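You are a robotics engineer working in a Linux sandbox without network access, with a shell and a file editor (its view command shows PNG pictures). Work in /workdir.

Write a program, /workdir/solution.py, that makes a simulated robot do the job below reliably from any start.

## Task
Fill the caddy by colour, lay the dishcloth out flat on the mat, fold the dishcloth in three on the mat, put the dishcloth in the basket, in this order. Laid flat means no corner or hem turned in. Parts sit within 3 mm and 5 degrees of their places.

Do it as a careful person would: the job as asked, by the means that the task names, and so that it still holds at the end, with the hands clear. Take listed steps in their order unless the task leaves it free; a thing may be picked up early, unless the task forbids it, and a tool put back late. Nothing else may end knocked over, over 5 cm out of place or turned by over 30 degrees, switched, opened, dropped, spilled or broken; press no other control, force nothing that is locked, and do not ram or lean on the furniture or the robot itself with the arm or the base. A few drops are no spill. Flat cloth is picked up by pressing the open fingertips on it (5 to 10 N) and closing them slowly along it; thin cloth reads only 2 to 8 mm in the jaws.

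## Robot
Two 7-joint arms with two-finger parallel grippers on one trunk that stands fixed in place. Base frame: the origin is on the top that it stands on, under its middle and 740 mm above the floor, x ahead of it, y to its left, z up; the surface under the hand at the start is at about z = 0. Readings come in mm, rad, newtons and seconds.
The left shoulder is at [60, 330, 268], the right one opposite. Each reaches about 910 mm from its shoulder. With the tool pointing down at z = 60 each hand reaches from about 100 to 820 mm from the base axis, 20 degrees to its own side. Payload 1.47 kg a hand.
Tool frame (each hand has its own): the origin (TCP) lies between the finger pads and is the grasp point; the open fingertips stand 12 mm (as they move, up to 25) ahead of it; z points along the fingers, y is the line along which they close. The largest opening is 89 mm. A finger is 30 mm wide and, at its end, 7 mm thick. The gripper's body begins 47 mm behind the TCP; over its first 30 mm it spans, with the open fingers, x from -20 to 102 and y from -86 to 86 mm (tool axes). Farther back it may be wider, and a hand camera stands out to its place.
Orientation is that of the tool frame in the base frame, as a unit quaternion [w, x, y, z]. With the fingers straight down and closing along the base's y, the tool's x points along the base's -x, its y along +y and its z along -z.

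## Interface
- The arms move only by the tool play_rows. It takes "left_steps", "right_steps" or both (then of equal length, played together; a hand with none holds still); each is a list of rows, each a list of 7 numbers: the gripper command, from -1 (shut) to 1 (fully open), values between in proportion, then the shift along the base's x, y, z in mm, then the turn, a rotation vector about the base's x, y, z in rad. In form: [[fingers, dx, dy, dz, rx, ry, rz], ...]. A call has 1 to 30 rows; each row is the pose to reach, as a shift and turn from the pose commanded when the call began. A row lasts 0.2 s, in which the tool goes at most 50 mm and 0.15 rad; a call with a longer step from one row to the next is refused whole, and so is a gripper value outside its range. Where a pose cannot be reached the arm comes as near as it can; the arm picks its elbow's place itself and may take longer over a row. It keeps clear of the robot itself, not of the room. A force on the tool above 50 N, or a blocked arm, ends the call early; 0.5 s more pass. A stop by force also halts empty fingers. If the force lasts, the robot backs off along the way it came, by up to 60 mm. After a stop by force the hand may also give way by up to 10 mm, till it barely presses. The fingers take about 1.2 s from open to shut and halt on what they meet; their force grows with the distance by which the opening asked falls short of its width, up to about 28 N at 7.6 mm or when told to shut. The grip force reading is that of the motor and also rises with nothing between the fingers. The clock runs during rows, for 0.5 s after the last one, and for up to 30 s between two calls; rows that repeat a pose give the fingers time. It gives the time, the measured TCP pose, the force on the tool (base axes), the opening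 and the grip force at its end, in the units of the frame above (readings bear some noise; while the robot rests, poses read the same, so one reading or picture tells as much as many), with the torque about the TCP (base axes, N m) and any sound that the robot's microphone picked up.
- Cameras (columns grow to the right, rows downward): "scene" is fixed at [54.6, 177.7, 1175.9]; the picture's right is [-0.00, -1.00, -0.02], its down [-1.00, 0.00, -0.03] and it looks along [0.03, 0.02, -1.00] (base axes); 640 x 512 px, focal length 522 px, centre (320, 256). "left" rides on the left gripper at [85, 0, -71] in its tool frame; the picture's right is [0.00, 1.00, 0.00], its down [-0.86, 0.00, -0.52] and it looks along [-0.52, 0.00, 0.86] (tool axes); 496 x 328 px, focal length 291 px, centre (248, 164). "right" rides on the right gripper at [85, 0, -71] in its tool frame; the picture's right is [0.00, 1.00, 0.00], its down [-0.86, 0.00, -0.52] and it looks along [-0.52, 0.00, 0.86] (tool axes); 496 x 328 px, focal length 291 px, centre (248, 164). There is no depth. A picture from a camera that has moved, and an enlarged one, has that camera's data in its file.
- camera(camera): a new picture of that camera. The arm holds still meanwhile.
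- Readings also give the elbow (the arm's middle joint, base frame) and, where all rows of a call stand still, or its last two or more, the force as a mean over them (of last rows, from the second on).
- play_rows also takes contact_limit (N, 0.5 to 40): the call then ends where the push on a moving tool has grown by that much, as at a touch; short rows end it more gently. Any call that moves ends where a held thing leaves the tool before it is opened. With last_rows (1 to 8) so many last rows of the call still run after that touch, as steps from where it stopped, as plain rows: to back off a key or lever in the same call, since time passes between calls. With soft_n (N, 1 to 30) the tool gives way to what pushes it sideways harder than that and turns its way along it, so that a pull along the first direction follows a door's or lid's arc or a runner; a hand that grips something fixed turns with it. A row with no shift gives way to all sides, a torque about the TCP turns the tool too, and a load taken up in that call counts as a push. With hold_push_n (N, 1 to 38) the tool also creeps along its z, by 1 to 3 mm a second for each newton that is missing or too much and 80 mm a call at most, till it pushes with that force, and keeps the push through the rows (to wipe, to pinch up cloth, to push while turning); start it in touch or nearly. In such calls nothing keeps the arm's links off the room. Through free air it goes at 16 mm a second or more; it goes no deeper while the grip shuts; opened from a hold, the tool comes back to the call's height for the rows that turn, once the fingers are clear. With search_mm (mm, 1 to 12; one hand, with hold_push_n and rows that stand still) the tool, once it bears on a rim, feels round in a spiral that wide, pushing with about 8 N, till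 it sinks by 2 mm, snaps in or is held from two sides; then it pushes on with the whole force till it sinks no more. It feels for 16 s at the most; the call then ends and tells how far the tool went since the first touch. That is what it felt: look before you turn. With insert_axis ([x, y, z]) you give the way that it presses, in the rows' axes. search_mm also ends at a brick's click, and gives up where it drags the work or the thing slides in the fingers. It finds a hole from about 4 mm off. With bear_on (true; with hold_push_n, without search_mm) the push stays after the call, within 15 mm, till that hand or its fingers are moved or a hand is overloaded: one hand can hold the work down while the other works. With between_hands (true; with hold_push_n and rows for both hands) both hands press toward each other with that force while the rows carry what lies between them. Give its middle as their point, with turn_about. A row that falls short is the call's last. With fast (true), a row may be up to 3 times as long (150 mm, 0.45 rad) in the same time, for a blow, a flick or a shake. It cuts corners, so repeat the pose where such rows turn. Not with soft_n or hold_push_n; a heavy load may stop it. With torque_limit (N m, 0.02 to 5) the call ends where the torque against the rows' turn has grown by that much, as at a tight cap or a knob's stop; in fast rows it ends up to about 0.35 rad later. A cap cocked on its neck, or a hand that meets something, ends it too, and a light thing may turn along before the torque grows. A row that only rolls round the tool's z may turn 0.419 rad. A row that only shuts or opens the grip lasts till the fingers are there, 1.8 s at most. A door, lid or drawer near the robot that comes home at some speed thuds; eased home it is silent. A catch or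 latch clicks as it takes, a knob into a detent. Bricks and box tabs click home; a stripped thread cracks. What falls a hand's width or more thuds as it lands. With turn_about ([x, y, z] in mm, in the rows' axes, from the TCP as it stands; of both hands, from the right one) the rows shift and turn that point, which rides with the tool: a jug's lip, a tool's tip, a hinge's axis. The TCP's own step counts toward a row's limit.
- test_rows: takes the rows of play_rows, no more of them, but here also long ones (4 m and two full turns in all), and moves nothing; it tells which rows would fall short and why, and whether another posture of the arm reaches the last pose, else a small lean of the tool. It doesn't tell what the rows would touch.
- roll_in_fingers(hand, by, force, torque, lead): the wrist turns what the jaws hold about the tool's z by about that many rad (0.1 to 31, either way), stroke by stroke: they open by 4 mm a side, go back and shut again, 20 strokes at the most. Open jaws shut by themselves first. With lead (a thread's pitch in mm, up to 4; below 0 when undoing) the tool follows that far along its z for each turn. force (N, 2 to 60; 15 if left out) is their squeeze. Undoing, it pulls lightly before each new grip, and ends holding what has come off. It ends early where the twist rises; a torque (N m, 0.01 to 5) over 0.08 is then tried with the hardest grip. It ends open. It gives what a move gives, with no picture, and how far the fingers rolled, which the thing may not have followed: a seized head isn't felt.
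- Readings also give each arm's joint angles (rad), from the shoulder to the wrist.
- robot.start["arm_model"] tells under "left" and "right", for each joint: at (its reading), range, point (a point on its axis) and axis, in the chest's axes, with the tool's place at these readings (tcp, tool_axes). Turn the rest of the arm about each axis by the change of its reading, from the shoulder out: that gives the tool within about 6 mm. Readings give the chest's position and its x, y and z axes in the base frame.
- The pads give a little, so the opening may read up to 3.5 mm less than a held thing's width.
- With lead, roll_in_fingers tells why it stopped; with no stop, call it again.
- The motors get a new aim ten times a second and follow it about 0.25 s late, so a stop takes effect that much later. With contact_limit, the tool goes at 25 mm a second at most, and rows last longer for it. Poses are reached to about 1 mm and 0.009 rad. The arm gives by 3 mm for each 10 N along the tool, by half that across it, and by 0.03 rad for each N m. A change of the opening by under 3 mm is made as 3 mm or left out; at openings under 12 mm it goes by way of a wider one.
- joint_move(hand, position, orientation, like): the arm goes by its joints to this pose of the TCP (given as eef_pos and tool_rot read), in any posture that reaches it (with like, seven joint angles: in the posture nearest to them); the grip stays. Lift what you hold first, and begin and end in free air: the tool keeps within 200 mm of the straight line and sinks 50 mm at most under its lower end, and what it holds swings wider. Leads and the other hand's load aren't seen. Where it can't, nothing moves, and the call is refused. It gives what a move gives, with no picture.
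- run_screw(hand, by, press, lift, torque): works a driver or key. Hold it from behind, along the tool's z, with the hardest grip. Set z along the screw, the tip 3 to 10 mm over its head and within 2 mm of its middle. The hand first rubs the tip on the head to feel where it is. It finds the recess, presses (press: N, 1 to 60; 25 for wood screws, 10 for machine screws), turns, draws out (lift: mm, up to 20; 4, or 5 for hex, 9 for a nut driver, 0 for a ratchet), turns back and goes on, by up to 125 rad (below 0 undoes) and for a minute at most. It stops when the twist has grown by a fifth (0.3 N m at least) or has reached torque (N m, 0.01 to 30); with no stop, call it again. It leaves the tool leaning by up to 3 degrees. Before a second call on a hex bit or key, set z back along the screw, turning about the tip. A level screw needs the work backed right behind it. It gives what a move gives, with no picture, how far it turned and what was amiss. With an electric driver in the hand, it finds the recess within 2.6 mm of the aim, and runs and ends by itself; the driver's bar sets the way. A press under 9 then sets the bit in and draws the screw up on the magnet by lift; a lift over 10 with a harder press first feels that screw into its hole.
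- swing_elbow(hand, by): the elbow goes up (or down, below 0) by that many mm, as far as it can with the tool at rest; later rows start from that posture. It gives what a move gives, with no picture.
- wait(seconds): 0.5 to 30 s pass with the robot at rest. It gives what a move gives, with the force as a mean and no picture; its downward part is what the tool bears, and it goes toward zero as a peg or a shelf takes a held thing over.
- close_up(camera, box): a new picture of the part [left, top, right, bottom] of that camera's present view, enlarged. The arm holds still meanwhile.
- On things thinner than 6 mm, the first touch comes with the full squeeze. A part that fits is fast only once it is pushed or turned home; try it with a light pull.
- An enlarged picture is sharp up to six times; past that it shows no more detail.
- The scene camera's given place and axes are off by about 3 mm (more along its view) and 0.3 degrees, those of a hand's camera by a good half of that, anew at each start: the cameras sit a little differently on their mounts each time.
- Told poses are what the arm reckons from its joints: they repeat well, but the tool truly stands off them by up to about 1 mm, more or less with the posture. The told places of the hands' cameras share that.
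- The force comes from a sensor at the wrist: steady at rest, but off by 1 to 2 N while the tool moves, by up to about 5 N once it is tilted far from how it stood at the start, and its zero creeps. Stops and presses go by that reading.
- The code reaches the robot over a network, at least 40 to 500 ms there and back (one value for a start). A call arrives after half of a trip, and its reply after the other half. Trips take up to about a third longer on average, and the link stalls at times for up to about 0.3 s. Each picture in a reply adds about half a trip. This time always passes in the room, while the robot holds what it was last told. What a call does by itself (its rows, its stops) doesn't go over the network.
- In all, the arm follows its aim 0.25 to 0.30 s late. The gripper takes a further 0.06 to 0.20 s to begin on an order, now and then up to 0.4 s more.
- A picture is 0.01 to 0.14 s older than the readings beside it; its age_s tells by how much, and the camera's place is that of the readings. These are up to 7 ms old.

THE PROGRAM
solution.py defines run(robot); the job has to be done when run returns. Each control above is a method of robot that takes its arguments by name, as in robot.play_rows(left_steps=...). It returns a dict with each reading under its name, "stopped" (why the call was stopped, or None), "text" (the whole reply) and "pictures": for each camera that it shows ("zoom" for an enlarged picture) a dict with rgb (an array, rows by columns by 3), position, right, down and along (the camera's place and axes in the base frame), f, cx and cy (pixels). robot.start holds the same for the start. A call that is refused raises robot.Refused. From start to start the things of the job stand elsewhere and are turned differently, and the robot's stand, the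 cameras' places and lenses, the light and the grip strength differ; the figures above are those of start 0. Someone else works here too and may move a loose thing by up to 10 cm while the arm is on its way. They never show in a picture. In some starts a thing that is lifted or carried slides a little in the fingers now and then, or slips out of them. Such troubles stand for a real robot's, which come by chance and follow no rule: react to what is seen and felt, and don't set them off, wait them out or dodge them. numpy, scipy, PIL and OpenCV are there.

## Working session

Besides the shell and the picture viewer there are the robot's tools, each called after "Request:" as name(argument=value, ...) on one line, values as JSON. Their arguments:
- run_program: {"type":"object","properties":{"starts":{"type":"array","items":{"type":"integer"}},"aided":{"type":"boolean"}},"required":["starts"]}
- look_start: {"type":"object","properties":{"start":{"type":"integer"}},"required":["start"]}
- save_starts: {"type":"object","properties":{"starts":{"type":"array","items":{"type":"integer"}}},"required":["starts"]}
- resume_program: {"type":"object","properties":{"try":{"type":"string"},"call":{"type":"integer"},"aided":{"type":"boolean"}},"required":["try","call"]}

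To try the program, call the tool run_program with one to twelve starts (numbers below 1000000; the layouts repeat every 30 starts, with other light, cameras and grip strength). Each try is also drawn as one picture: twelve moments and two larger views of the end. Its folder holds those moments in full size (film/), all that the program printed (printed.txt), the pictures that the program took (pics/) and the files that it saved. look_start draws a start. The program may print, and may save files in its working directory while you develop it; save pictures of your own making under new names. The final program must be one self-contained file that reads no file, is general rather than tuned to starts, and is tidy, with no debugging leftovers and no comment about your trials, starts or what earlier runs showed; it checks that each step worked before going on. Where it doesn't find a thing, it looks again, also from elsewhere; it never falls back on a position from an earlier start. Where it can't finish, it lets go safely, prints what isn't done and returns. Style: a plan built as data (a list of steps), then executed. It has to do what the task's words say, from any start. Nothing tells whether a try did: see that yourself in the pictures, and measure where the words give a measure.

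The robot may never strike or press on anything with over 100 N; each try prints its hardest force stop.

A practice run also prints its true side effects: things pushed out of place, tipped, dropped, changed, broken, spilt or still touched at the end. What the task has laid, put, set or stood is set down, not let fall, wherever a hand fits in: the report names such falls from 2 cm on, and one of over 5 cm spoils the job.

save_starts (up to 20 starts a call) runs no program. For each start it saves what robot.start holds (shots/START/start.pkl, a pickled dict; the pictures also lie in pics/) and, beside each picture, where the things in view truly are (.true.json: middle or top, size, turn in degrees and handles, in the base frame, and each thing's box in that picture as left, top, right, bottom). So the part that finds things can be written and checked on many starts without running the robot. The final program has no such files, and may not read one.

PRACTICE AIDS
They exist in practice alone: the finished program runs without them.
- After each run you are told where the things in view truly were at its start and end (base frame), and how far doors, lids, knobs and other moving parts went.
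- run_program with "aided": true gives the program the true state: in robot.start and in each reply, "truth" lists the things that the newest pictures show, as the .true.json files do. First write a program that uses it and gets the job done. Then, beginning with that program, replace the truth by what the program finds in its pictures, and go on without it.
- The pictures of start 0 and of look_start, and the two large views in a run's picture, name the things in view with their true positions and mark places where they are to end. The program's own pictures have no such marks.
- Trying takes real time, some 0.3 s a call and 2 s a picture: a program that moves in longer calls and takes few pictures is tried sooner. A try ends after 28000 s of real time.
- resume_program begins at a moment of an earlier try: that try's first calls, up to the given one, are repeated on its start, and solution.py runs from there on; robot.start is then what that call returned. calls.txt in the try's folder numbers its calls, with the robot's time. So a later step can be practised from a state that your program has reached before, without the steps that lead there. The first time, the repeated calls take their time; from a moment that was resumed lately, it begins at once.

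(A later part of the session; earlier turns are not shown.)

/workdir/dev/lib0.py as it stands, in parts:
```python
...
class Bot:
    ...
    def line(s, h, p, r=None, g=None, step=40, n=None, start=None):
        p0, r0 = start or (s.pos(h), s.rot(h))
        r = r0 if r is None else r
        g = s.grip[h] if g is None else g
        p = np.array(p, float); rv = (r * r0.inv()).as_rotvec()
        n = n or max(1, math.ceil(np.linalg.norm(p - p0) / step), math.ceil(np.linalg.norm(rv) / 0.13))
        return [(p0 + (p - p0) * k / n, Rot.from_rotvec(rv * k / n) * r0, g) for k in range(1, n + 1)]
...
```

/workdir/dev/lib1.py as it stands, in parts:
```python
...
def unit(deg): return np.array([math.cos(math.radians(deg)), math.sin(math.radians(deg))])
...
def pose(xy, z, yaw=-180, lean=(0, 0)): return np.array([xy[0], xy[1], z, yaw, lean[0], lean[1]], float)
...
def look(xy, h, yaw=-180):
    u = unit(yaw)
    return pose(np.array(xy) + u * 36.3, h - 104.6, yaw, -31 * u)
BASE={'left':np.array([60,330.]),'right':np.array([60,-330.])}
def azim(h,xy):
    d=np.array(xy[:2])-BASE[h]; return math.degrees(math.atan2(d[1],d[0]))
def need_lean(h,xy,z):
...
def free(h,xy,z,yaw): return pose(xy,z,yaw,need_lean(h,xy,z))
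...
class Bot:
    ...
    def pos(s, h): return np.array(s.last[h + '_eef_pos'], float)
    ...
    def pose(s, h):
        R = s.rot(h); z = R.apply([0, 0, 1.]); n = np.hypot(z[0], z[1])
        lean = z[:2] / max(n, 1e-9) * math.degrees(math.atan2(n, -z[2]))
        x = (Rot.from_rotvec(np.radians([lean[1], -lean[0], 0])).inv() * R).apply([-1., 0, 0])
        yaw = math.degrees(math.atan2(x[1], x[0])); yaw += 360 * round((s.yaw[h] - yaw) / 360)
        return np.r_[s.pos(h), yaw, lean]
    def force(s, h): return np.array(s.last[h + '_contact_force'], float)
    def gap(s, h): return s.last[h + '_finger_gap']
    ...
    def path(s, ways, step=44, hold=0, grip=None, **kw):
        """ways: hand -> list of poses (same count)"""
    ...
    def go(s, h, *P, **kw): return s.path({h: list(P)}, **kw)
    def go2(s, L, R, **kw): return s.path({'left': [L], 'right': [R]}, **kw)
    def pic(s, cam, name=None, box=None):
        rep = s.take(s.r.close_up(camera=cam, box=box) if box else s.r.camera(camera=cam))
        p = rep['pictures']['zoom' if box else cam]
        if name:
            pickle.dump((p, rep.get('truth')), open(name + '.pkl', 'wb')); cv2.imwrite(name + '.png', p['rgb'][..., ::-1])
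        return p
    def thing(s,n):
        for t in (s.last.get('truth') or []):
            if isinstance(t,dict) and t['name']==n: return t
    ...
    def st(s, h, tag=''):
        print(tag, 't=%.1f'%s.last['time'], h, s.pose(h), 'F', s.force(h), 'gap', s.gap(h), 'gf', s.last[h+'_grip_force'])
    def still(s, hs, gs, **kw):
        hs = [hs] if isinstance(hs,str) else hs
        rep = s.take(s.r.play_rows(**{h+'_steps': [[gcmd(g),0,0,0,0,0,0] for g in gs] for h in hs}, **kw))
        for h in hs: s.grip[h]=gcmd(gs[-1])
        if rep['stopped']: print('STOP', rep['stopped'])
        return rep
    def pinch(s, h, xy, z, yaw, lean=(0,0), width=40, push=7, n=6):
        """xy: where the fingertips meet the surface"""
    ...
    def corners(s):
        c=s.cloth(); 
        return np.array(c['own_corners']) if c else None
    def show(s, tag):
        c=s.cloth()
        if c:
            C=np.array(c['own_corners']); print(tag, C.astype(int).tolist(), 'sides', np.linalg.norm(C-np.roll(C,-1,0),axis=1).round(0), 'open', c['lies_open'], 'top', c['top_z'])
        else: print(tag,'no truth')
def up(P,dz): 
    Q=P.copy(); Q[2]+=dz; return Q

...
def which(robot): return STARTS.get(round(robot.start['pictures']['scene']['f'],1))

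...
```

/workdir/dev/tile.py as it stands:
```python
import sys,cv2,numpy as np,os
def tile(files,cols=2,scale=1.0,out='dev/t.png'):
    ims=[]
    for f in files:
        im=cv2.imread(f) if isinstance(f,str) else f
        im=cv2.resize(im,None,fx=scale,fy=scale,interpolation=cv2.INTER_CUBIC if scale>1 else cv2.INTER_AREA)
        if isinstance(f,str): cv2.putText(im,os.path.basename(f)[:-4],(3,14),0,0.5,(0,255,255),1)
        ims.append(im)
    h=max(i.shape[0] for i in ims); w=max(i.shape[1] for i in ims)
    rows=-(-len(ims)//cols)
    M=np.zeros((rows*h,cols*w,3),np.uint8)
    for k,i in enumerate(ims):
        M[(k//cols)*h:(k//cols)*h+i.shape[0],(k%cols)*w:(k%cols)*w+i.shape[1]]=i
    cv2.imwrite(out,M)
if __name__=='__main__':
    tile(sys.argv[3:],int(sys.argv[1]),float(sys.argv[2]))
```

View /workdir/dev/t.png

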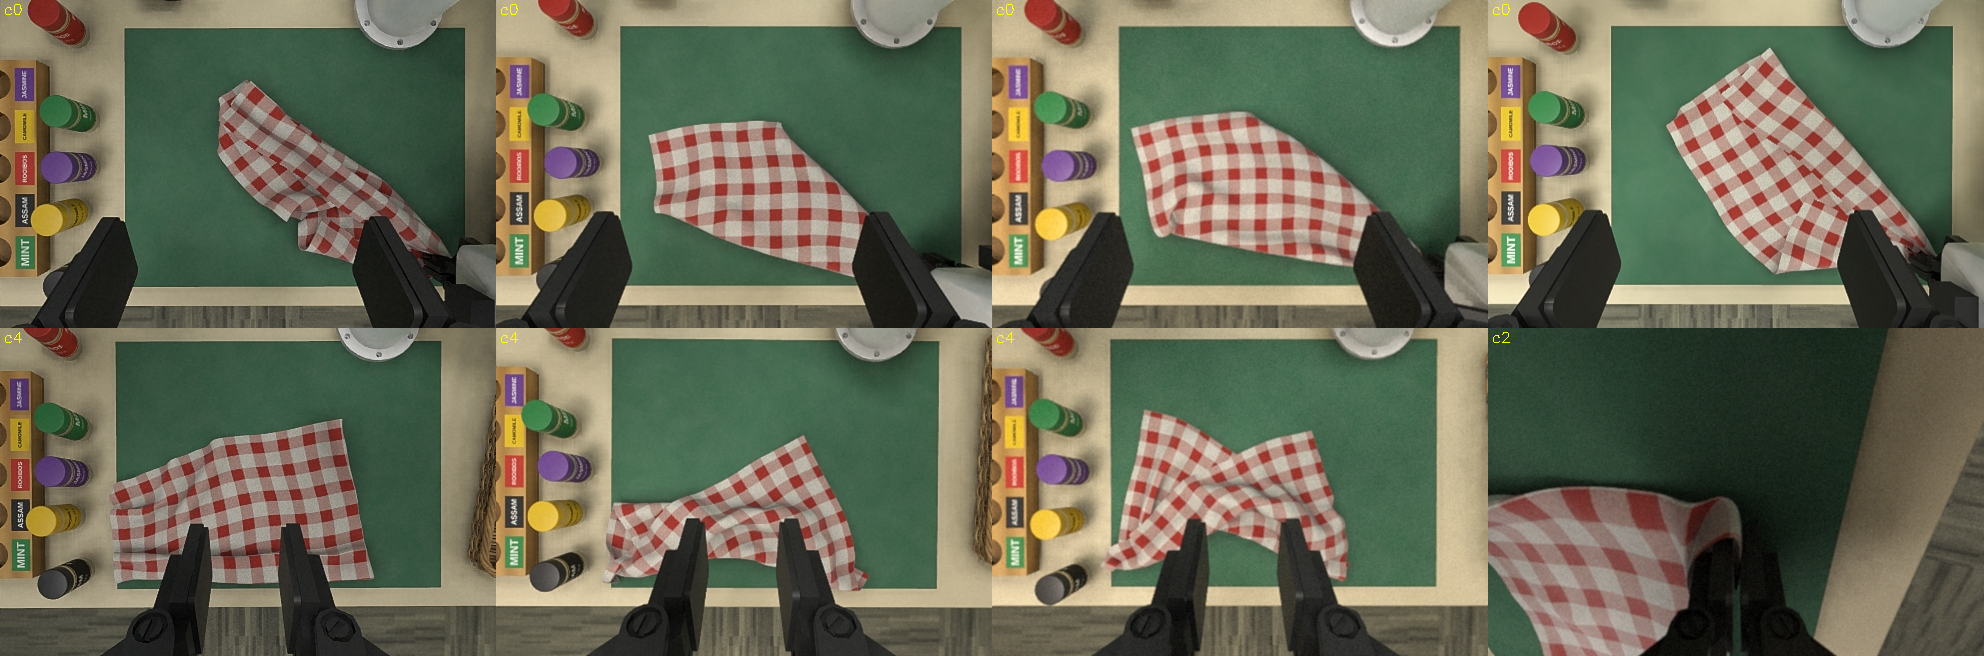

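```bash
cd /workdir; cat > dev/e7.py <<'E'
def run(robot):
    b = Bot(robot)
    b.still(['left','right'],[60])
    C=b.corners(); b.show('start')
    pl=C[1][:2]+[-32,-18]; pr=C[0][:2]+[-32,18]
    b.go2(pose(pl,150,-90),pose(pr,150,-90))
    b.pinch('left',pl,3,-90,width=50,n=10); b.pic('left','d0')
    b.pinch('right',pr,3,-90,width=50,n=10); b.pic('right','d1')
    b.go2(pose((380,pl[1]+20),330,-90),pose((380,pr[1]+20),330,-90),hold=2)
    for k in range(12):
        print('span',b.pos('left')[1]-b.pos('right')[1],b.force('left'),b.force('right'))
        if b.force('right')[1]>1.5: break
        P=b.pose('left'); P[1]+=8; b.go('left',P,hold=1)
    L=b.pos('left')[1]-b.pos('right')[1]-6; b.pic('left','d2'); b.show('hang')
    yl=yr=-90; y0=-40; y1=y0+L
    b.path({'left':[pose((200,y1),310,yl,(-40,0)),pose((180,y1),275,yl,(-40,0)),pose((420,y1),45,yl,(-20,0)),pose((432,y1),32,yl,(-20,0))],
           'right':[pose((200,y0),310,yr,(-20,0)),pose((180,y0),275,yr,(-20,0)),pose((420,y0),45,yr,(-20,0)),pose((432,y0),32,yr,(-20,0))]},step=30)
    b.st('left'); b.st('right'); b.pic('left','d3'); b.pic('right','d4'); b.show('laid')
    b.still(['left','right'],[30]*2)
    b.go2(up(b.pose('left'),120),up(b.pose('right'),120))
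    b.go2(pose((350,560),250,-90),look((340,130),430,0),grip=89)
    b.pic('right','d5'); b.show('end')
    b.pic('right','d6',[110,60,270,165]); b.pic('right','d7',[260,60,420,165])
E
cat dev/lib1.py dev/e7.py > solution.py
```

```text
(no output)
```

Request:
resume_program(try="008_start0", call=27, aided=true)

```text
start 0: the program ran to its end; ended at 111 s after 29 calls; force stops 0; side effects: none; picture: runs/009_start0/film.png
truly, at the start (base frame, mm): mint tin middle [223.0, -126.0, 36.0], turned 129.0 degrees; assam tin middle [440.0, -123.0, 36.0], turned 40.0 degrees; rooibos tin middle [100.0, -140.0, 36.0], turned 160.0 degrees; camomile tin middle [358.0, -137.0, 36.0], turned 84.0 degrees; jasmine tin middle [293.0, -125.0, 36.0], turned 100.0 degrees; dishcloth middle [304.0, 585.0, 23.0], its own corners [[164.0, 529.0, 9.0], [412.0, 515.0, 13.0], [444.0, 644.0, 9.0], [193.0, 675.0, 9.0]], 32% lying open; mat top [280.0, 180.0, 3.0], turned 90.0 degrees; cloth basket top [278.0, 593.0, 8.0], turned 80.0 degrees; basket middle [278.0, 593.0, 21.0], turned 80.0 degrees; tea caddy middle [295.0, -225.0, 14.0], turned 90.0 degrees
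truly, at the end (base frame, mm): mint tin middle [223.0, -126.0, 36.0], turned 129.0 degrees; assam tin middle [440.0, -123.0, 36.0], turned 40.0 degrees; rooibos tin middle [100.0, -140.0, 36.0], turned 160.0 degrees; camomile tin middle [358.0, -137.0, 36.0], turned 84.0 degrees; jasmine tin middle [293.0, -125.0, 36.0], turned 100.0 degrees; dishcloth middle [357.0, 153.0, 8.0], its own corners [[373.0, -58.0, 4.0], [382.0, 323.0, 4.0], [271.0, 344.0, 9.0], [258.0, -45.0, 4.0]], 64% lying open; mat top [280.0, 180.0, 3.0], turned 90.0 degrees; cloth basket top [278.0, 593.0, 8.0], turned 80.0 degrees; basket middle [278.0, 593.0, 21.0], turned 80.0 degrees
start [[453, -70, 4], [441, 292, 4], [213, 273, 7], [317, -74, 1]] sides [362. 229. 362. 136.] open 0.63 top 36.0
pinch left [409. 274.] yaw -90 w 50 z 30.2 gaps 2.4 2.4 2.4 t 82.6
pinch right [421. -52.] yaw -90 w 50 z 30.3 gaps 10.8 10.5 10.5 t 94.3
span 325.0 [ 0.   0.1 -0.2] [-0.1  0.   0. ]
span 333.20000000000005 [-0.3 -1.1 -0.1] [ 0.2  0.8 -0.3]
span 338.09999999999997 [-0.1 -4.2  0.2] [ 0.1  4.1 -0.2]
hang [[383, -44, 242], [421, 341, 252], [380, 358, 128], [369, -33, 134]] sides [387. 132. 391. 109.] open 0.11 top 321.0
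 t=104.4 left [432.  293.3  31.8 -90.2 -20.2   0.2] F [-0.9 -0.7  2.2] gap 2.4 gf 28.1
 t=104.4 right [433.2 -41.6  31.8 -90.4 -20.    0.2] F [ 0.4  1.3 -0.1] gap 10.5 gf 22.0
laid [[373, -58, 4], [382, 323, 6], [270, 344, 10], [258, -45, 4]] sides [381. 114. 389. 116.] open 0.61 top 37.0
end [[373, -58, 4], [382, 323, 4], [271, 344, 9], [258, -45, 4]] sides [381. 113. 389. 116.] open 0.64 top 35.0
```

```bash
cd /workdir; python3 dev/tile.py 4 1 runs/009_start0/d{0,1,2,3,4,5,6,7}.png
```

```text
(no output)
```

View /workdir/dev/t.png

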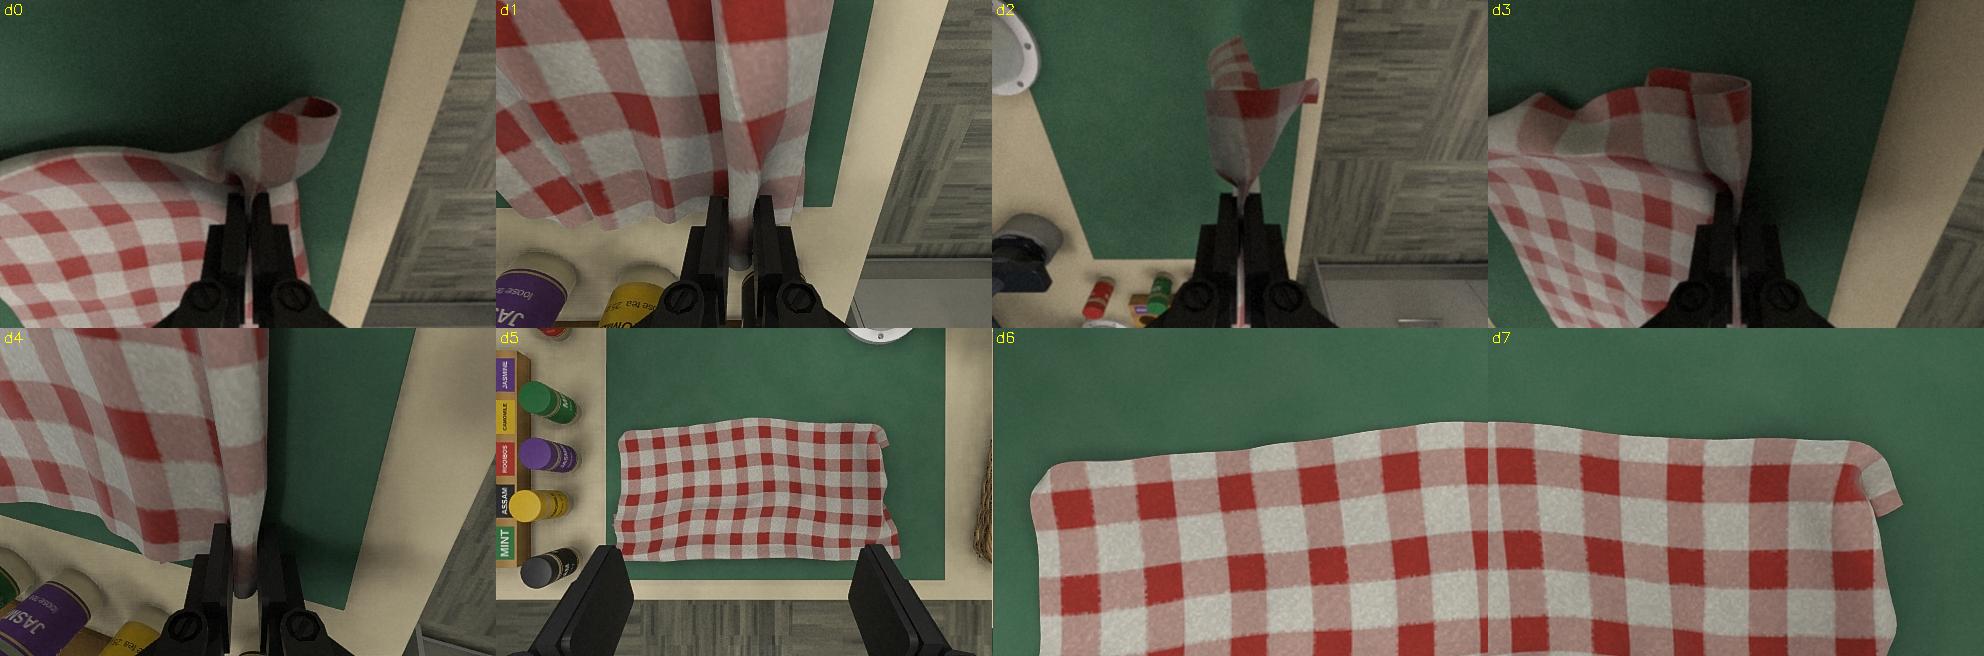

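```bash
cd /workdir; cat > dev/vis.py <<'E'
def project(pic, pts):
    d = np.asarray(pts, float) - pic['position']
    depth = np.maximum(d @ pic['along'], 1e-6)
    return np.stack([pic['cx'] + pic['f'] * (d @ pic['right']) / depth,
                     pic['cy'] + pic['f'] * (d @ pic['down']) / depth], -1)

class Plan:
    """A picture redrawn as a plan view of the plane at height z. Rows run along x, columns along y."""
    def __init__(s, pic, box, z, mm=1.0):
        s.origin, s.mm, s.z, s.pic = np.array([box[0], box[2]], float), mm, z, pic
        x, y = np.meshgrid(np.arange(box[0], box[1], mm), np.arange(box[2], box[3], mm), indexing='ij')
        s.xy = np.dstack([x, y])
        uv = project(pic, np.dstack([x, y, np.full(x.shape, z)])).astype(np.float32) - 0.5
        h, w = pic['rgb'].shape[:2]
        s.uv = uv
        s.seen = (uv[..., 0] > 0) & (uv[..., 0] < w - 1) & (uv[..., 1] > 0) & (uv[..., 1] < h - 1)
        s.rgb = cv2.remap(np.asarray(pic['rgb'], np.float32), uv[..., 0], uv[..., 1], cv2.INTER_LINEAR)
    def world(s, rc): return s.origin + np.asarray(rc, float) * s.mm
    def px(s, xy): return (np.asarray(xy, float) - s.origin) / s.mm
E
cat > dev/col.py <<'E'
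import pickle,numpy as np,cv2,glob,sys,math
exec(open('dev/vis.py').read())
sys.path.insert(0,'dev'); from tile import tile
ims=[]
for f in ['runs/008_start0/c0.pkl','runs/008_start1/c4.pkl','runs/006_start5/c0.pkl','runs/003_start0/a_left.pkl']:
    p,t=pickle.load(open(f,'rb'))
    I=cv2.GaussianBlur(p['rgb'].astype(np.float32),(0,0),0.8)+4
    L=np.log(I); a=L[...,0]-L[...,1]; b=L[...,1]-L[...,2]
    ims+=[p['rgb'][...,::-1].copy(),cv2.applyColorMap(np.clip((a+0.6)*150,0,255).astype(np.uint8),cv2.COLORMAP_TURBO),cv2.applyColorMap(np.clip((b+0.2)*300,0,255).astype(np.uint8),cv2.COLORMAP_TURBO)]
tile(ims,3,0.9)
for i in range(0,30,3):
    s=pickle.load(open(f'shots/{i}/start.pkl','rb'))
    out=[]
    for cam,pts in (('right',[(440,60,3),(482,60,0)]),('left',[(440,380,3),(482,380,0)])):
        p=s['pictures'][cam]
        for q in pts:
            u,v=project(p,q).round().astype(int)
            if 3<v<320 and 3<u<490:
                c=np.log(p['rgb'][v-2:v+3,u-2:u+3].reshape(-1,3).mean(0)+4); out.append('%s %3d %.2f %.2f'%(cam[0],np.exp(c[1]),c[0]-c[1],c[1]-c[2]))
    print(i,out)
E
python3 dev/col.py
```

```text
0 ['r  94 -0.40 0.25', 'r 162 0.06 0.19', 'l  80 -0.37 0.27', 'l 146 0.08 0.19']
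3 ['r 126 -0.36 0.27', 'r 215 0.09 0.21', 'l  90 -0.41 0.28', 'l 164 0.08 0.19']
6 ['r 123 -0.34 0.31', 'r 202 0.10 0.23', 'l 105 -0.43 0.28', 'l 187 0.07 0.19']
9 ['r  96 -0.26 0.26', 'r 170 0.19 0.19', 'l  95 -0.43 0.30', 'l 175 0.06 0.23']
12 ['r 122 -0.33 0.29', 'r 215 0.13 0.22', 'l 110 -0.37 0.30', 'l 196 0.10 0.23']
15 ['r 101 -0.39 0.28', 'r 169 0.06 0.20', 'l  93 -0.47 0.23', 'l 169 0.02 0.15']
18 ['r  97 -0.40 0.21', 'r 182 0.06 0.14', 'l 108 -0.45 0.25', 'l 193 0.05 0.15']
21 ['r 103 -0.45 0.22', 'r 174 0.00 0.14', 'l  96 -0.47 0.23', 'l 174 0.01 0.15']
24 ['r  74 -0.46 0.25', 'r 149 0.02 0.17', 'l  82 -0.48 0.26', 'l 150 0.03 0.16']
27 ['r 109 -0.37 0.26', 'r 200 0.09 0.19', 'l 116 -0.33 0.32', 'l 211 0.14 0.23']
```

View /workdir/dev/t.png

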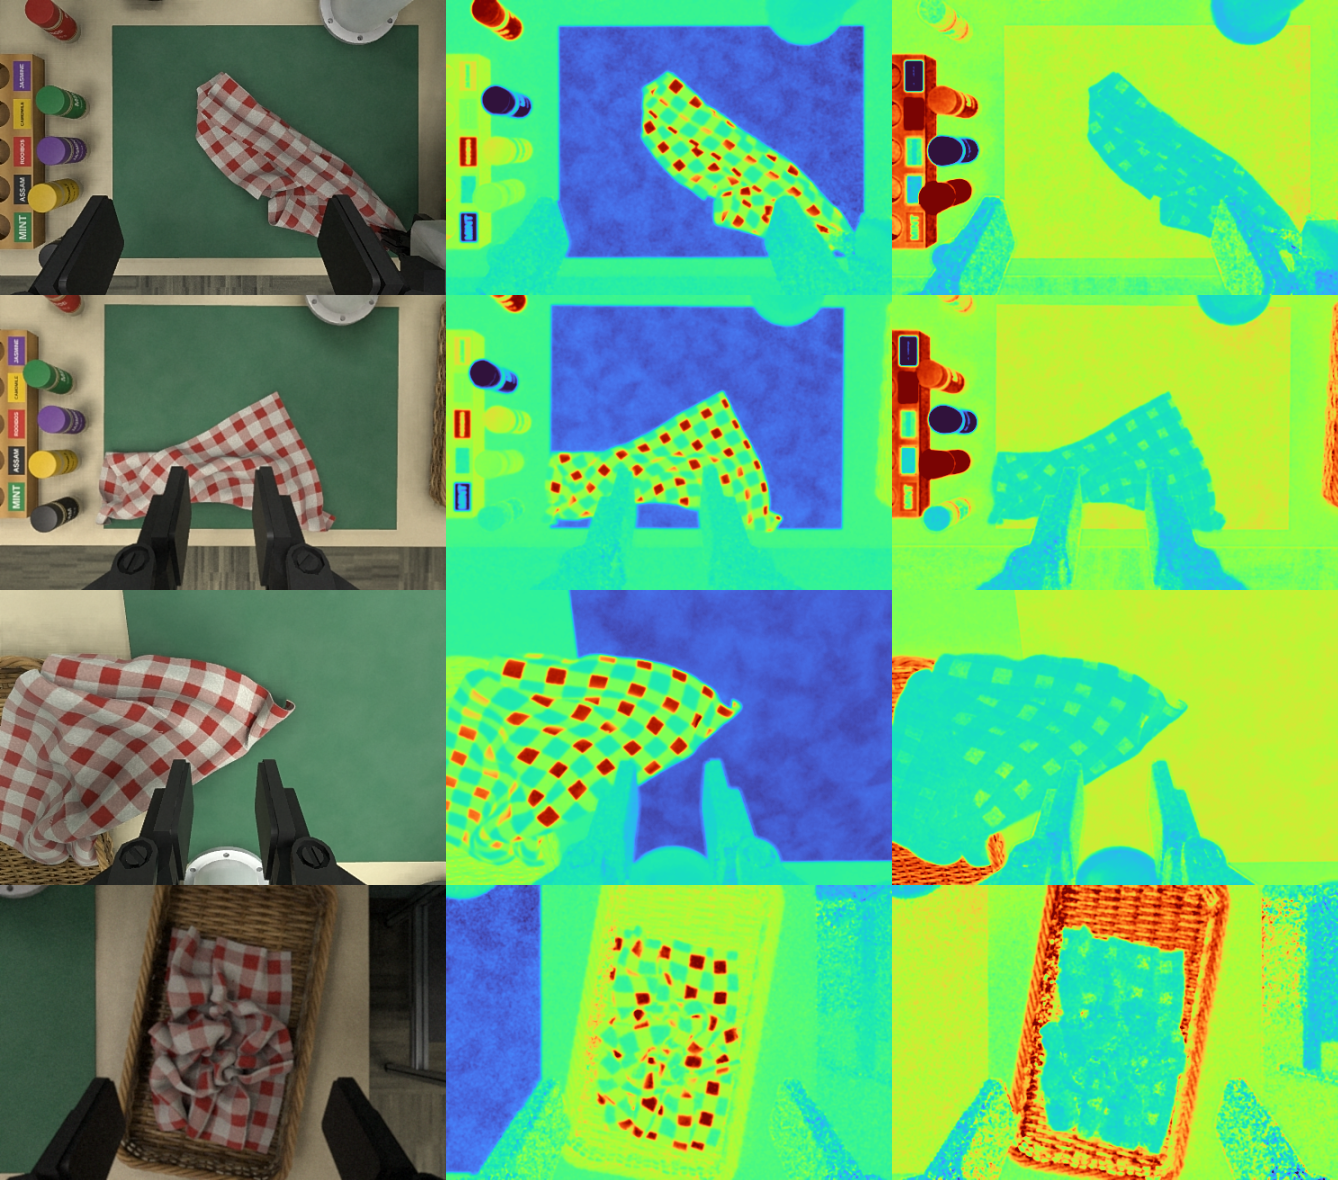

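```bash
cd /workdir; cat > dev/vis.py <<'E'
from scipy import ndimage as ndi

def project(pic, pts):
    d = np.asarray(pts, float) - pic['position']
    depth = np.maximum(d @ pic['along'], 1e-6)
    return np.stack([pic['cx'] + pic['f'] * (d @ pic['right']) / depth,
                     pic['cy'] + pic['f'] * (d @ pic['down']) / depth], -1)

def chroma(rgb):
    logs = np.log(cv2.GaussianBlur(np.asarray(rgb, np.float32), (0, 0), 0.7) + 4)
    return logs[..., 0] - logs[..., 1], logs[..., 1] - logs[..., 2]

def colour_cast(rgb, old=(0, 0)):
    a, b = chroma(rgb)
    green = (a < -0.2) & (a > -0.65) & (rgb[..., 1] > 40)
    if green.mean() < 0.04: return old
    return float(np.median(a[green])) + 0.42, float(np.median(b[green])) - 0.26

def disc(r): return cv2.getStructuringElement(cv2.MORPH_ELLIPSE, (2 * int(r) + 1,) * 2)
def opened(m, r): return cv2.morphologyEx(m.astype(np.uint8), cv2.MORPH_OPEN, disc(r)) > 0
def closed(m, r): return cv2.morphologyEx(m.astype(np.uint8), cv2.MORPH_CLOSE, disc(r)) > 0
def grown(m, r): return cv2.dilate(m.astype(np.uint8), disc(r)) > 0

def finger_mask(pic):
    """The hand's own fingers: near-black blobs that come in from the picture's lower edge."""
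    rgb = cv2.GaussianBlur(np.asarray(pic['rgb'], np.float32), (0, 0), 1.5)
    v = rgb.max(2); a, b = chroma(rgb)
    low = (np.arange(v.shape[0])[:, None] - pic['cy']) / pic['f'] > 0.08
    dark = opened((v < 0.36 * np.percentile(v, 90)) & low & (a > -0.2) & (a < 0.5), 3)
    lab, n = ndi.label(dark)
    return grown(np.isin(lab, np.unique(lab[-1][lab[-1] > 0])), 4)

class Plan:
    """A picture redrawn as a plan view of the plane at height z. Rows run along x, columns along y."""
    def __init__(s, pic, box, z, cast=(0, 0)):
        s.origin, s.z, s.pic = np.array([box[0], box[2]], float), z, pic
        x, y = np.meshgrid(np.arange(box[0], box[1], 1.0), np.arange(box[2], box[3], 1.0), indexing='ij')
        s.x, s.y = x, y
        uv = project(pic, np.dstack([x, y, np.full(x.shape, z)])).astype(np.float32) - 0.5
        h, w = pic['rgb'].shape[:2]
        warp = lambda im: cv2.remap(np.asarray(im, np.float32), uv[..., 0], uv[..., 1], cv2.INTER_LINEAR)
        s.seen = (uv[..., 0] > 0) & (uv[..., 0] < w - 1) & (uv[..., 1] > 0) & (uv[..., 1] < h - 1) & (warp(finger_mask(pic)) < 0.5)
        s.rgb = warp(pic['rgb'])
        a, b = chroma(pic['rgb'])
        s.a, s.b = warp(a) - cast[0], warp(b) - cast[1]
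    def world(s, rc): return s.origin + np.asarray(rc, float)
    def px(s, xy): return np.asarray(xy, float) - s.origin

def cloth_mask(P):
    b = cv2.GaussianBlur(P.b, (0, 0), 1.0)
    like = P.seen & (P.a > -0.2) & (b < 0.125 + 0.13 * np.clip(P.a, 0, 1.2)) & (b > -0.12)
    reddish = like & (P.a > 0.2)
    rim = P.seen & (P.a > -0.17) & grown(like, 2) & grown(P.a < -0.3, 3)
    like = opened(closed(like | rim, 1) & grown(opened(reddish, 2), 26), 1)
    lab, n = ndi.label(like)
    if not n: return like
    pale = like & (P.a < 0.45)
    k = 1 + np.argmax(np.minimum(ndi.sum(reddish, lab, range(1, n + 1)), ndi.sum(pale, lab, range(1, n + 1))))
    return ndi.binary_fill_holes(lab == k)

def outline(mask):
    smooth = cv2.GaussianBlur(mask.astype(np.float32), (0, 0), 1.0) > 0.5
    cs = cv2.findContours(smooth.astype(np.uint8), cv2.RETR_EXTERNAL, cv2.CHAIN_APPROX_NONE)[0]
    if not cs: return np.zeros((0, 2))
    c = max(cs, key=len)[:, 0, ::-1].astype(float)
    if len(c) < 60: return np.zeros((0, 2))
    c = ndi.gaussian_filter1d(c, 1.2, axis=0, mode='wrap'); c = np.vstack([c, c[:1]])
    t = np.r_[0, np.cumsum(np.linalg.norm(np.diff(c, axis=0), axis=1))]
    at = np.arange(0, t[-1], 1.0)
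    return np.stack([np.interp(at, t, c[:, 0]), np.interp(at, t, c[:, 1])], 1)

def cross(u, v): return u[..., 0] * v[..., 1] - u[..., 1] * v[..., 0]

def cloth_corners(P, mask, sharpest=128):
    c = outline(mask); n = len(c); out = []
    if n < 100: return out
    back, fore = np.roll(c, 18, 0) - c, np.roll(c, -18, 0) - c
    sense = np.sign(cross(c, np.roll(c, -1, 0)).sum())
    ang = np.degrees(np.arctan2(sense * cross(fore, back), (fore * back).sum(1))) % 360
    red = cv2.GaussianBlur(np.clip(P.a, 0, 0.7), (0, 0), 1.0)
    gx, gy = np.gradient(red); gz = (gx + 1j * gy) * ~grown(~mask, 4); weight = np.abs(gz) ** 1.5
    blind = grown(~P.seen, 4); blind[[0, 1, -2, -1]] = True; blind[:, [0, 1, -2, -1]] = True
    for i in np.flatnonzero((ang == ndi.minimum_filter1d(ang, 25, mode='wrap')) & (ang < sharpest)):
        near = c[(i + np.arange(-22, 23)) % n].round().astype(int)
        if blind[near[:, 0], near[:, 1]].any(): continue
        dirs, mids, wobble = [], [], 0
        for sgn in (-1, 1):
            q = c[(i + sgn * np.arange(4, 26)) % n]; m = q.mean(0)
            e = np.linalg.svd(q - m)[2][0]; e = e * np.sign(e @ (q[-1] - q[0]))
            dirs.append(e); mids.append(m); wobble = max(wobble, np.abs(cross(q - m, e)).max())
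        angle = math.degrees(math.acos(np.clip(dirs[0] @ dirs[1], -1, 1)))
        inward = dirs[0] + dirs[1]; inward /= max(np.linalg.norm(inward), 1e-6)
        tip = mids[0] + dirs[0] * cross(mids[1] - mids[0], dirs[1]) / cross(dirs[0], dirs[1]) if 25 < angle < 150 else c[i]
        blunt = np.linalg.norm(tip - c[i])
        if blunt > 9: tip = c[i]
        patch = np.hypot(P.x - P.world(tip)[0], P.y - P.world(tip)[1]) < 46
        w = weight[patch]; turn = np.angle(gz[patch]) - math.atan2(inward[1], inward[0]) - math.pi / 4
        square = float((w * np.cos(4 * turn)).sum() / max(w.sum(), 1e-6))
        score = square - max(0, abs(angle - 90) - 8) / 50 - max(0, wobble - 1) / 5 - max(0, blunt - 3.5) / 12
        out.append(dict(tip=P.world(tip), inward=inward, sides=dirs, angle=angle, square=square, wobble=wobble, blunt=blunt, score=score, at=i, round=n))
    return out

def draw(P, mask, corners, truth=None):
    im = np.clip(P.rgb * (170 / max(np.percentile(P.rgb, 90), 1)), 0, 255).astype(np.uint8)[..., ::-1].copy()
    im[~P.seen] //= 2
    if mask is not None:
        c = outline(mask).round().astype(int); im[c[:, 0], c[:, 1]] = (0, 255, 255)
    for k in corners:
        p = P.px(k['tip'])
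        for e in k['sides']: cv2.line(im, tuple(p[::-1].round().astype(int)), tuple((p + 25 * e)[::-1].round().astype(int)), (255, 0, 0), 1)
        cv2.putText(im, '%.2f' % k['score'], tuple((p - 14 * k['inward'] + [5, -18])[::-1].round().astype(int)), 0, 0.45, (255, 255, 255) if k['score'] > 0.4 else (0, 0, 0), 1)
    for q in (truth if truth is not None else []):
        cv2.circle(im, tuple(P.px(q[:2])[::-1].round().astype(int)), 3, (255, 0, 255), 1)
    return im
E
cat > dev/tv.py <<'E'
import pickle,numpy as np,cv2,glob,sys,math
exec(open('dev/vis.py').read())
sys.path.insert(0,'dev'); from tile import tile
ims=[]
for f in sys.argv[1:]:
    p,t=pickle.load(open(f,'rb'))
    C=[x for x in (t or []) if x['name']=='dishcloth']; C=np.array(C[0]['own_corners']) if C else None
    box=(80,510,-130,460) if p['position'][1]<400 else (40,500,300,800)
    P=Plan(p,box,5,colour_cast(p['rgb'])); m=cloth_mask(P); ims.append(draw(P,m,cloth_corners(P,m),C))
tile(ims,3,1)
E
python3 dev/tv.py runs/008_start{0,1,3,5}/c0.pkl runs/008_start{0,1,3}/c4.pkl runs/009_start0/d5.pkl runs/003_start0/a_left.pkl
```

```text
(no output)
```

View /workdir/dev/t.png

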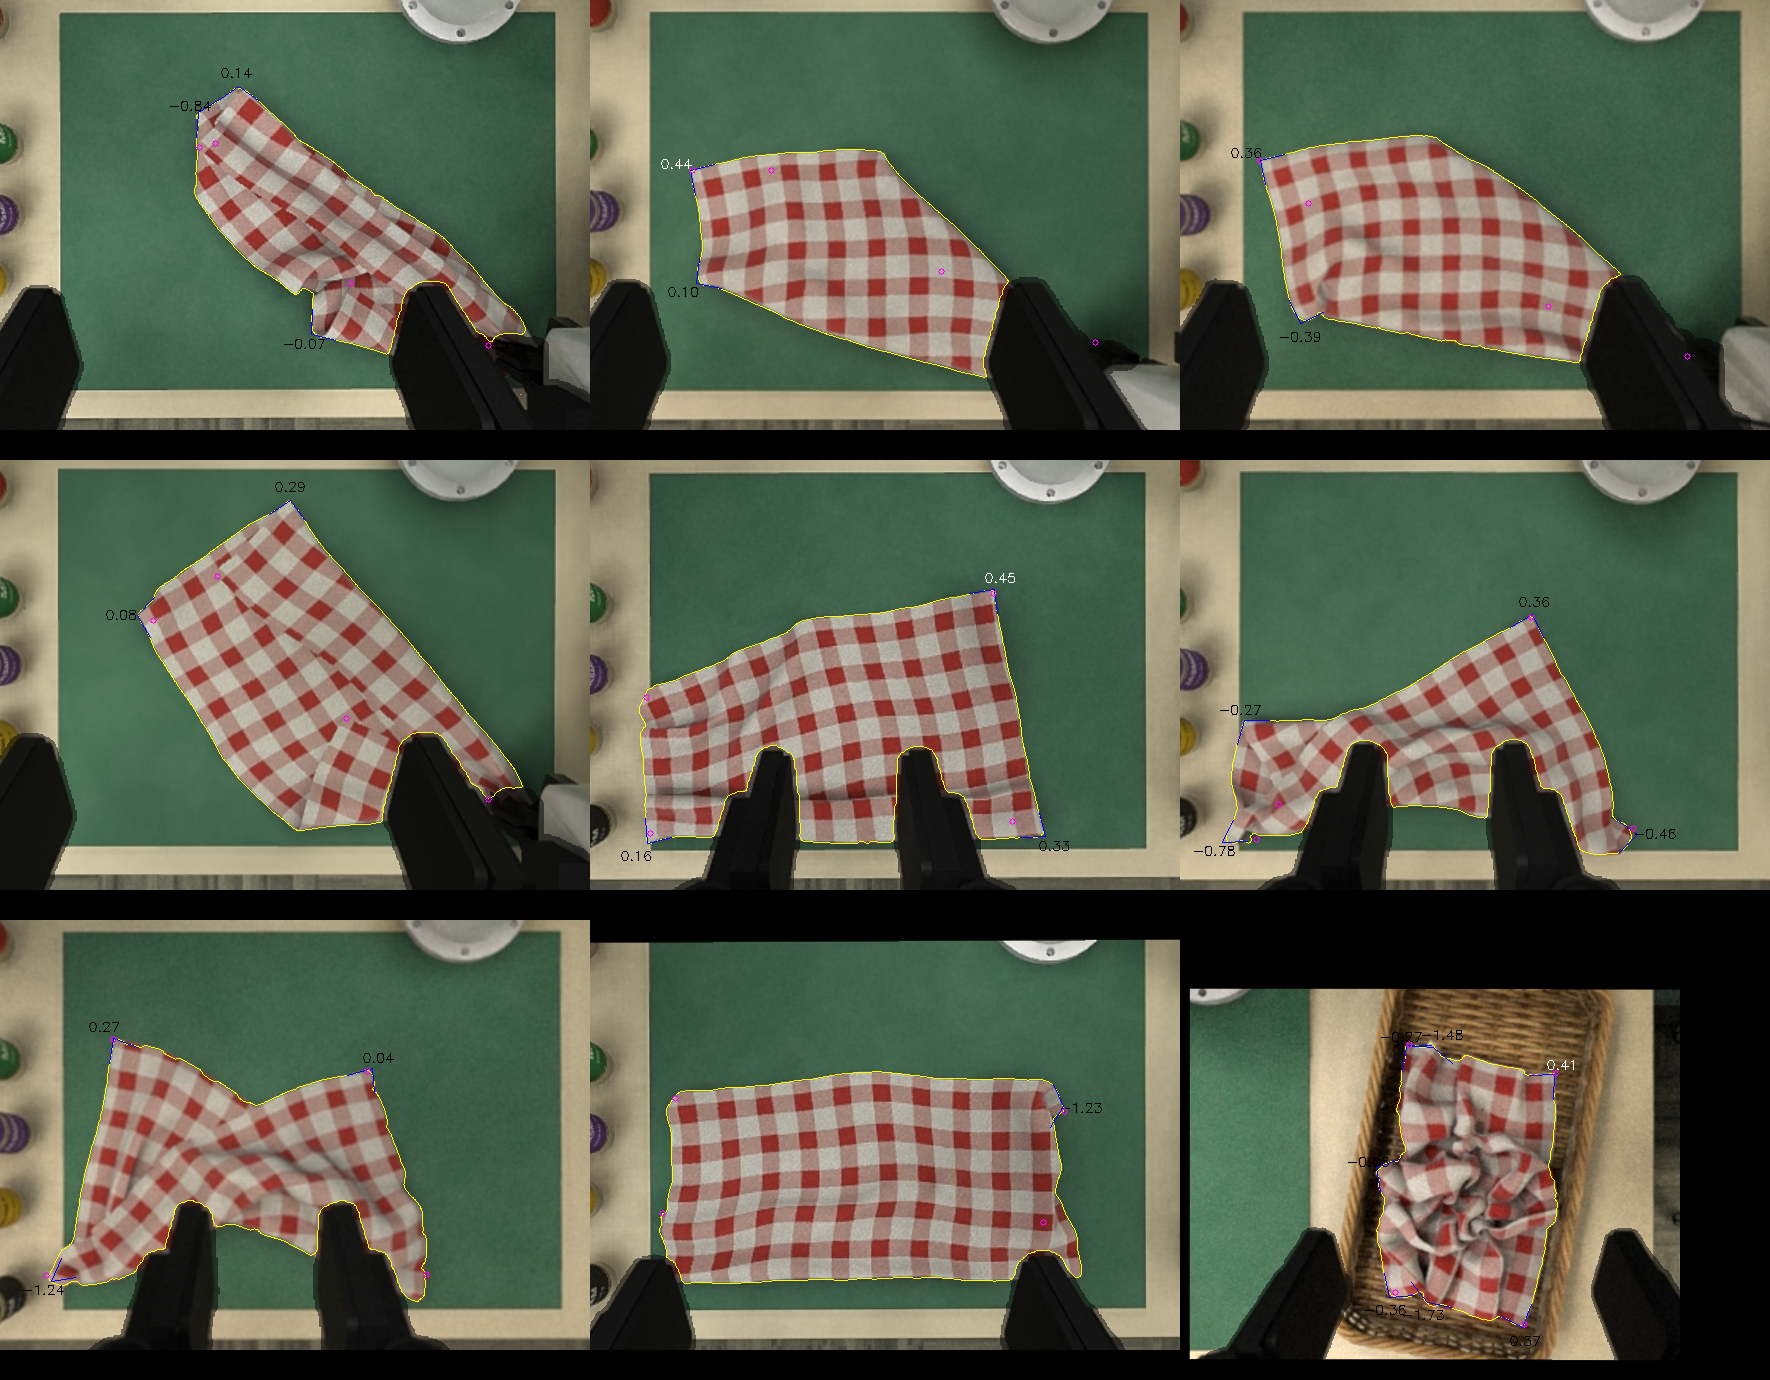

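```bash
cd /workdir; python3 - <<'E'
s=open('dev/vis.py').read()
s=s.replace("red = cv2.GaussianBlur(np.clip(P.a, 0, 0.7), (0, 0), 1.0)","red = cv2.GaussianBlur(np.log(P.rgb[..., 1] + 40), (0, 0), 1.0)")
s=s.replace("weight = np.abs(gz) ** 1.5","weight = np.abs(gz) ** 2")
open('dev/vis.py','w').write(s)
E
cat > dev/sp1.py <<'E'
import random, itertools
HANDS=('left','right')
def ang(v): return math.degrees(math.atan2(v[1],v[0]))
def fit_yaw(h,yaw,xy):
    az=azim(h,xy); return (yaw-az)%360-360+az
class X(Bot):
    cast={'left':(0,0),'right':(0,0)}; k=0
    def plan(s,h,box,z=5,tag='',zoom=None):
        s.k+=1; p=s.pic(h,f'{s.k:02d}{tag}',zoom); s.cast[h]=colour_cast(p['rgb'],s.cast[h])
        P=Plan(p,box,z,s.cast[h]); m=cloth_mask(P); K=cloth_corners(P,m)
        cv2.imwrite(f'v{s.k:02d}{tag}.png',draw(P,m,K,s.corners())); return P,m,K
    def survey(s):
        s.go2(pose((380,540),200,-90 if s.yaw['left']>-170 else -200),pose((318,170),410,0,(-21,0)),grip=89)
        r=s.plan('right',(80,510,-130,460),tag='s'); s.show('survey'); return r
    def yaw_for(s,h,xy,phi):
        best=None
        for y in (phi-90,phi+90):
            y=fit_yaw(h,y,xy); cam=np.array(xy)-95*unit(y)
            c=abs(y-azim(h,xy)+180)/180+(5 if np.linalg.norm(cam-BASE['left'])<150 else 0)+(5 if cam[1]<-85 else 0)
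            if best is None or c<best[0]: best=(c,y)
        return best[1]
    def take_corner(s,h,K,tries=4):
        for t in range(tries):
            kind=random.choice(['diag','diag','cross','edge']); width=random.choice([30,45]); push=random.choice([5,8])
            def where(K):
                a=ang(K['inward'])
                if kind=='diag': return K['tip']+K['inward']*(width/2+9),a
                if kind=='cross': return K['tip']+K['inward']*28,a+90
                return K['tip']+unit(a+45)*(width/2+4)+unit(a-45)*15,a+45
            p,phi=where(K); yaw=s.yaw_for(h,p,phi)
            s.go(h,free(h,p,170,yaw),free(h,p,105,yaw),grip=width)
            P,m,Ks=s.plan(h,(p[0]-110,p[0]+110,p[1]-110,p[1]+110),tag=h[0])
            Ks=[k for k in Ks if np.linalg.norm(k['tip']-K['tip'])<35]
            if Ks: K=max(Ks,key=lambda k:k['score'])
            p,phi=where(K); yaw+=(phi-90-yaw+90)%180-90
            print(kind,'push',push,'score %.2f'%K['score'],end=' ')
            if s.pinch(h,p,3,yaw,need_lean(h,p,30),width=width,push=push,n=width//6):
                s.k+=1; s.pic(h,f'{s.k:02d}g'); return yaw-ang(K['inward'])
            s.still(h,[width])
        return None
    def spread(s,KL,KR):
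        off={}
        for h,K in (('right',KR),('left',KL)):
            off[h]=s.take_corner(h,K)
            if off[h] is None: return False
        mid=(s.pos('left')+s.pos('right'))/2; d=min(np.linalg.norm(s.pos('left')-s.pos('right')),330); d=max(d,190)
        yl=fit_yaw('left',off['left']-135,(380,300)); yr=fit_yaw('right',off['right']+135,(380,0))
        s.path({'left':[free('left',s.pos('left')[:2],150,s.yaw['left']),free('left',(390,130+d/2),330,yl)],'right':[free('right',s.pos('right')[:2],150,s.yaw['right']),free('right',(390,130-d/2),330,yr)]})
        for k in range(4):
            L,R=s.pose('left'),s.pose('right')
            if L[1]-130>130-R[1]: R[1]-=100; rep=s.go('right',R,step=5,contact_limit=2.5)
            else: L[1]+=100; rep=s.go('left',L,step=5,contact_limit=2.5)
            if rep['stopped']: break
        span=s.pos('left')[1]-s.pos('right')[1]; print('span',span,s.force('left'),s.force('right'),'yaws',round(yl),round(yr),'gaps',s.gap('left'),s.gap('right'))
        s.show('hang'); span-=8
        if span>290:
            y0=-40; y1=y0+span
            s.path({'left':[pose((200,y1),315,yl,(-42,0)),pose((180,y1),275,yl,(-42,0)),pose((425,y1),50,yl),pose((440,y1),32,yl)],
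                    'right':[pose((200,y0),315,yr,(-10,0)),pose((180,y0),275,yr,(-10,0)),pose((425,y0),50,yr),pose((440,y0),32,yr)]},step=30)
        else:
            x1=440; x0=x1-span; yl2=yl+90 if yl<-150 else yl-270; yr2=yr+90 if yr<-70 else yr-270
            s.path({'left':[free('left',(280,150),430,(yl+yl2)/2),free('left',(x0,-70),430,yl2),free('left',(x0,-80),400,yl2),free('left',(x0,100),230,yl2),free('left',(x0,295),50,yl2),free('left',(x0,310),32,yl2)],
                    'right':[free('right',(280+span*.7,150-span*.7),430,(yr+yr2)/2),free('right',(x1,-70),430,yr2),free('right',(x1,-80),400,yr2),free('right',(x1,100),230,yr2),free('right',(x1,295),50,yr2),free('right',(x1,310),32,yr2)]},step=30)
        s.k+=1; s.pic('left',f'{s.k:02d}el'); s.pic('right',f'{s.k:02d}er')
        s.still(HANDS,[12,30])
        s.go2(*[free(h,s.pos(h)[:2],130,s.yaw[h]) for h in HANDS])
        return True
def run(robot):
    b = X(robot); v=which(robot)
    C=b.corners(); yb=b.thing('basket')['yaw']-90
    u=unit(yb); w=unit(yb+90)
    b.go2(pose(C[1][:2],200,yb),pose((380,-260),300,0))
    p=C[1][:2]-14*u+16*w
    if not b.pinch('left',p,8,yb,n=4): return
    T=[(440,-20),(350,0),(400,90),(270,-10)][v%4]
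    b.go('left',pose(p+[20,-30],120,yb),pose((430,380),110,-60),pose((T[0],T[1]+60),50,-90),pose(T,32,-90),step=35)
    b.still('left',[30]); b.go('left',up(b.pose('left'),120))
    for it in range(3):
        P,m,K=b.survey(); C=b.corners()
        idx=[int(np.argmin(np.linalg.norm(C[:,:2]-k['tip'],axis=1))) for k in K]
        ok=[(i,k) for i,k in zip(idx,K) if np.linalg.norm(C[i,:2]-k['tip'])<15 and k['tip'][1]<420 and np.linalg.norm(k['tip']-BASE['left'])>150]
        print('free',[(i,round(k['score'],2)) for i,k in ok])
        pairs=[(k1['score']+k2['score']+(2 if {i,j} in ({0,1},{2,3}) else 1 if (i+j)%2 else 0)+(k1['tip'][0]+k2['tip'][0])/500,n,k1,k2) for n,((i,k1),(j,k2)) in enumerate(itertools.combinations(ok,2)) if i!=j and np.linalg.norm(k1['tip']-k2['tip'])>160]
        if not pairs or it==2: break
        _,_,k1,k2=max(pairs)
        if k1['tip'][1]<k2['tip'][1]: k1,k2=k2,k1
        if not b.spread(k1,k2): break
E
cat dev/lib1.py dev/vis.py dev/sp1.py > solution.py
```

```text
(no output)
```

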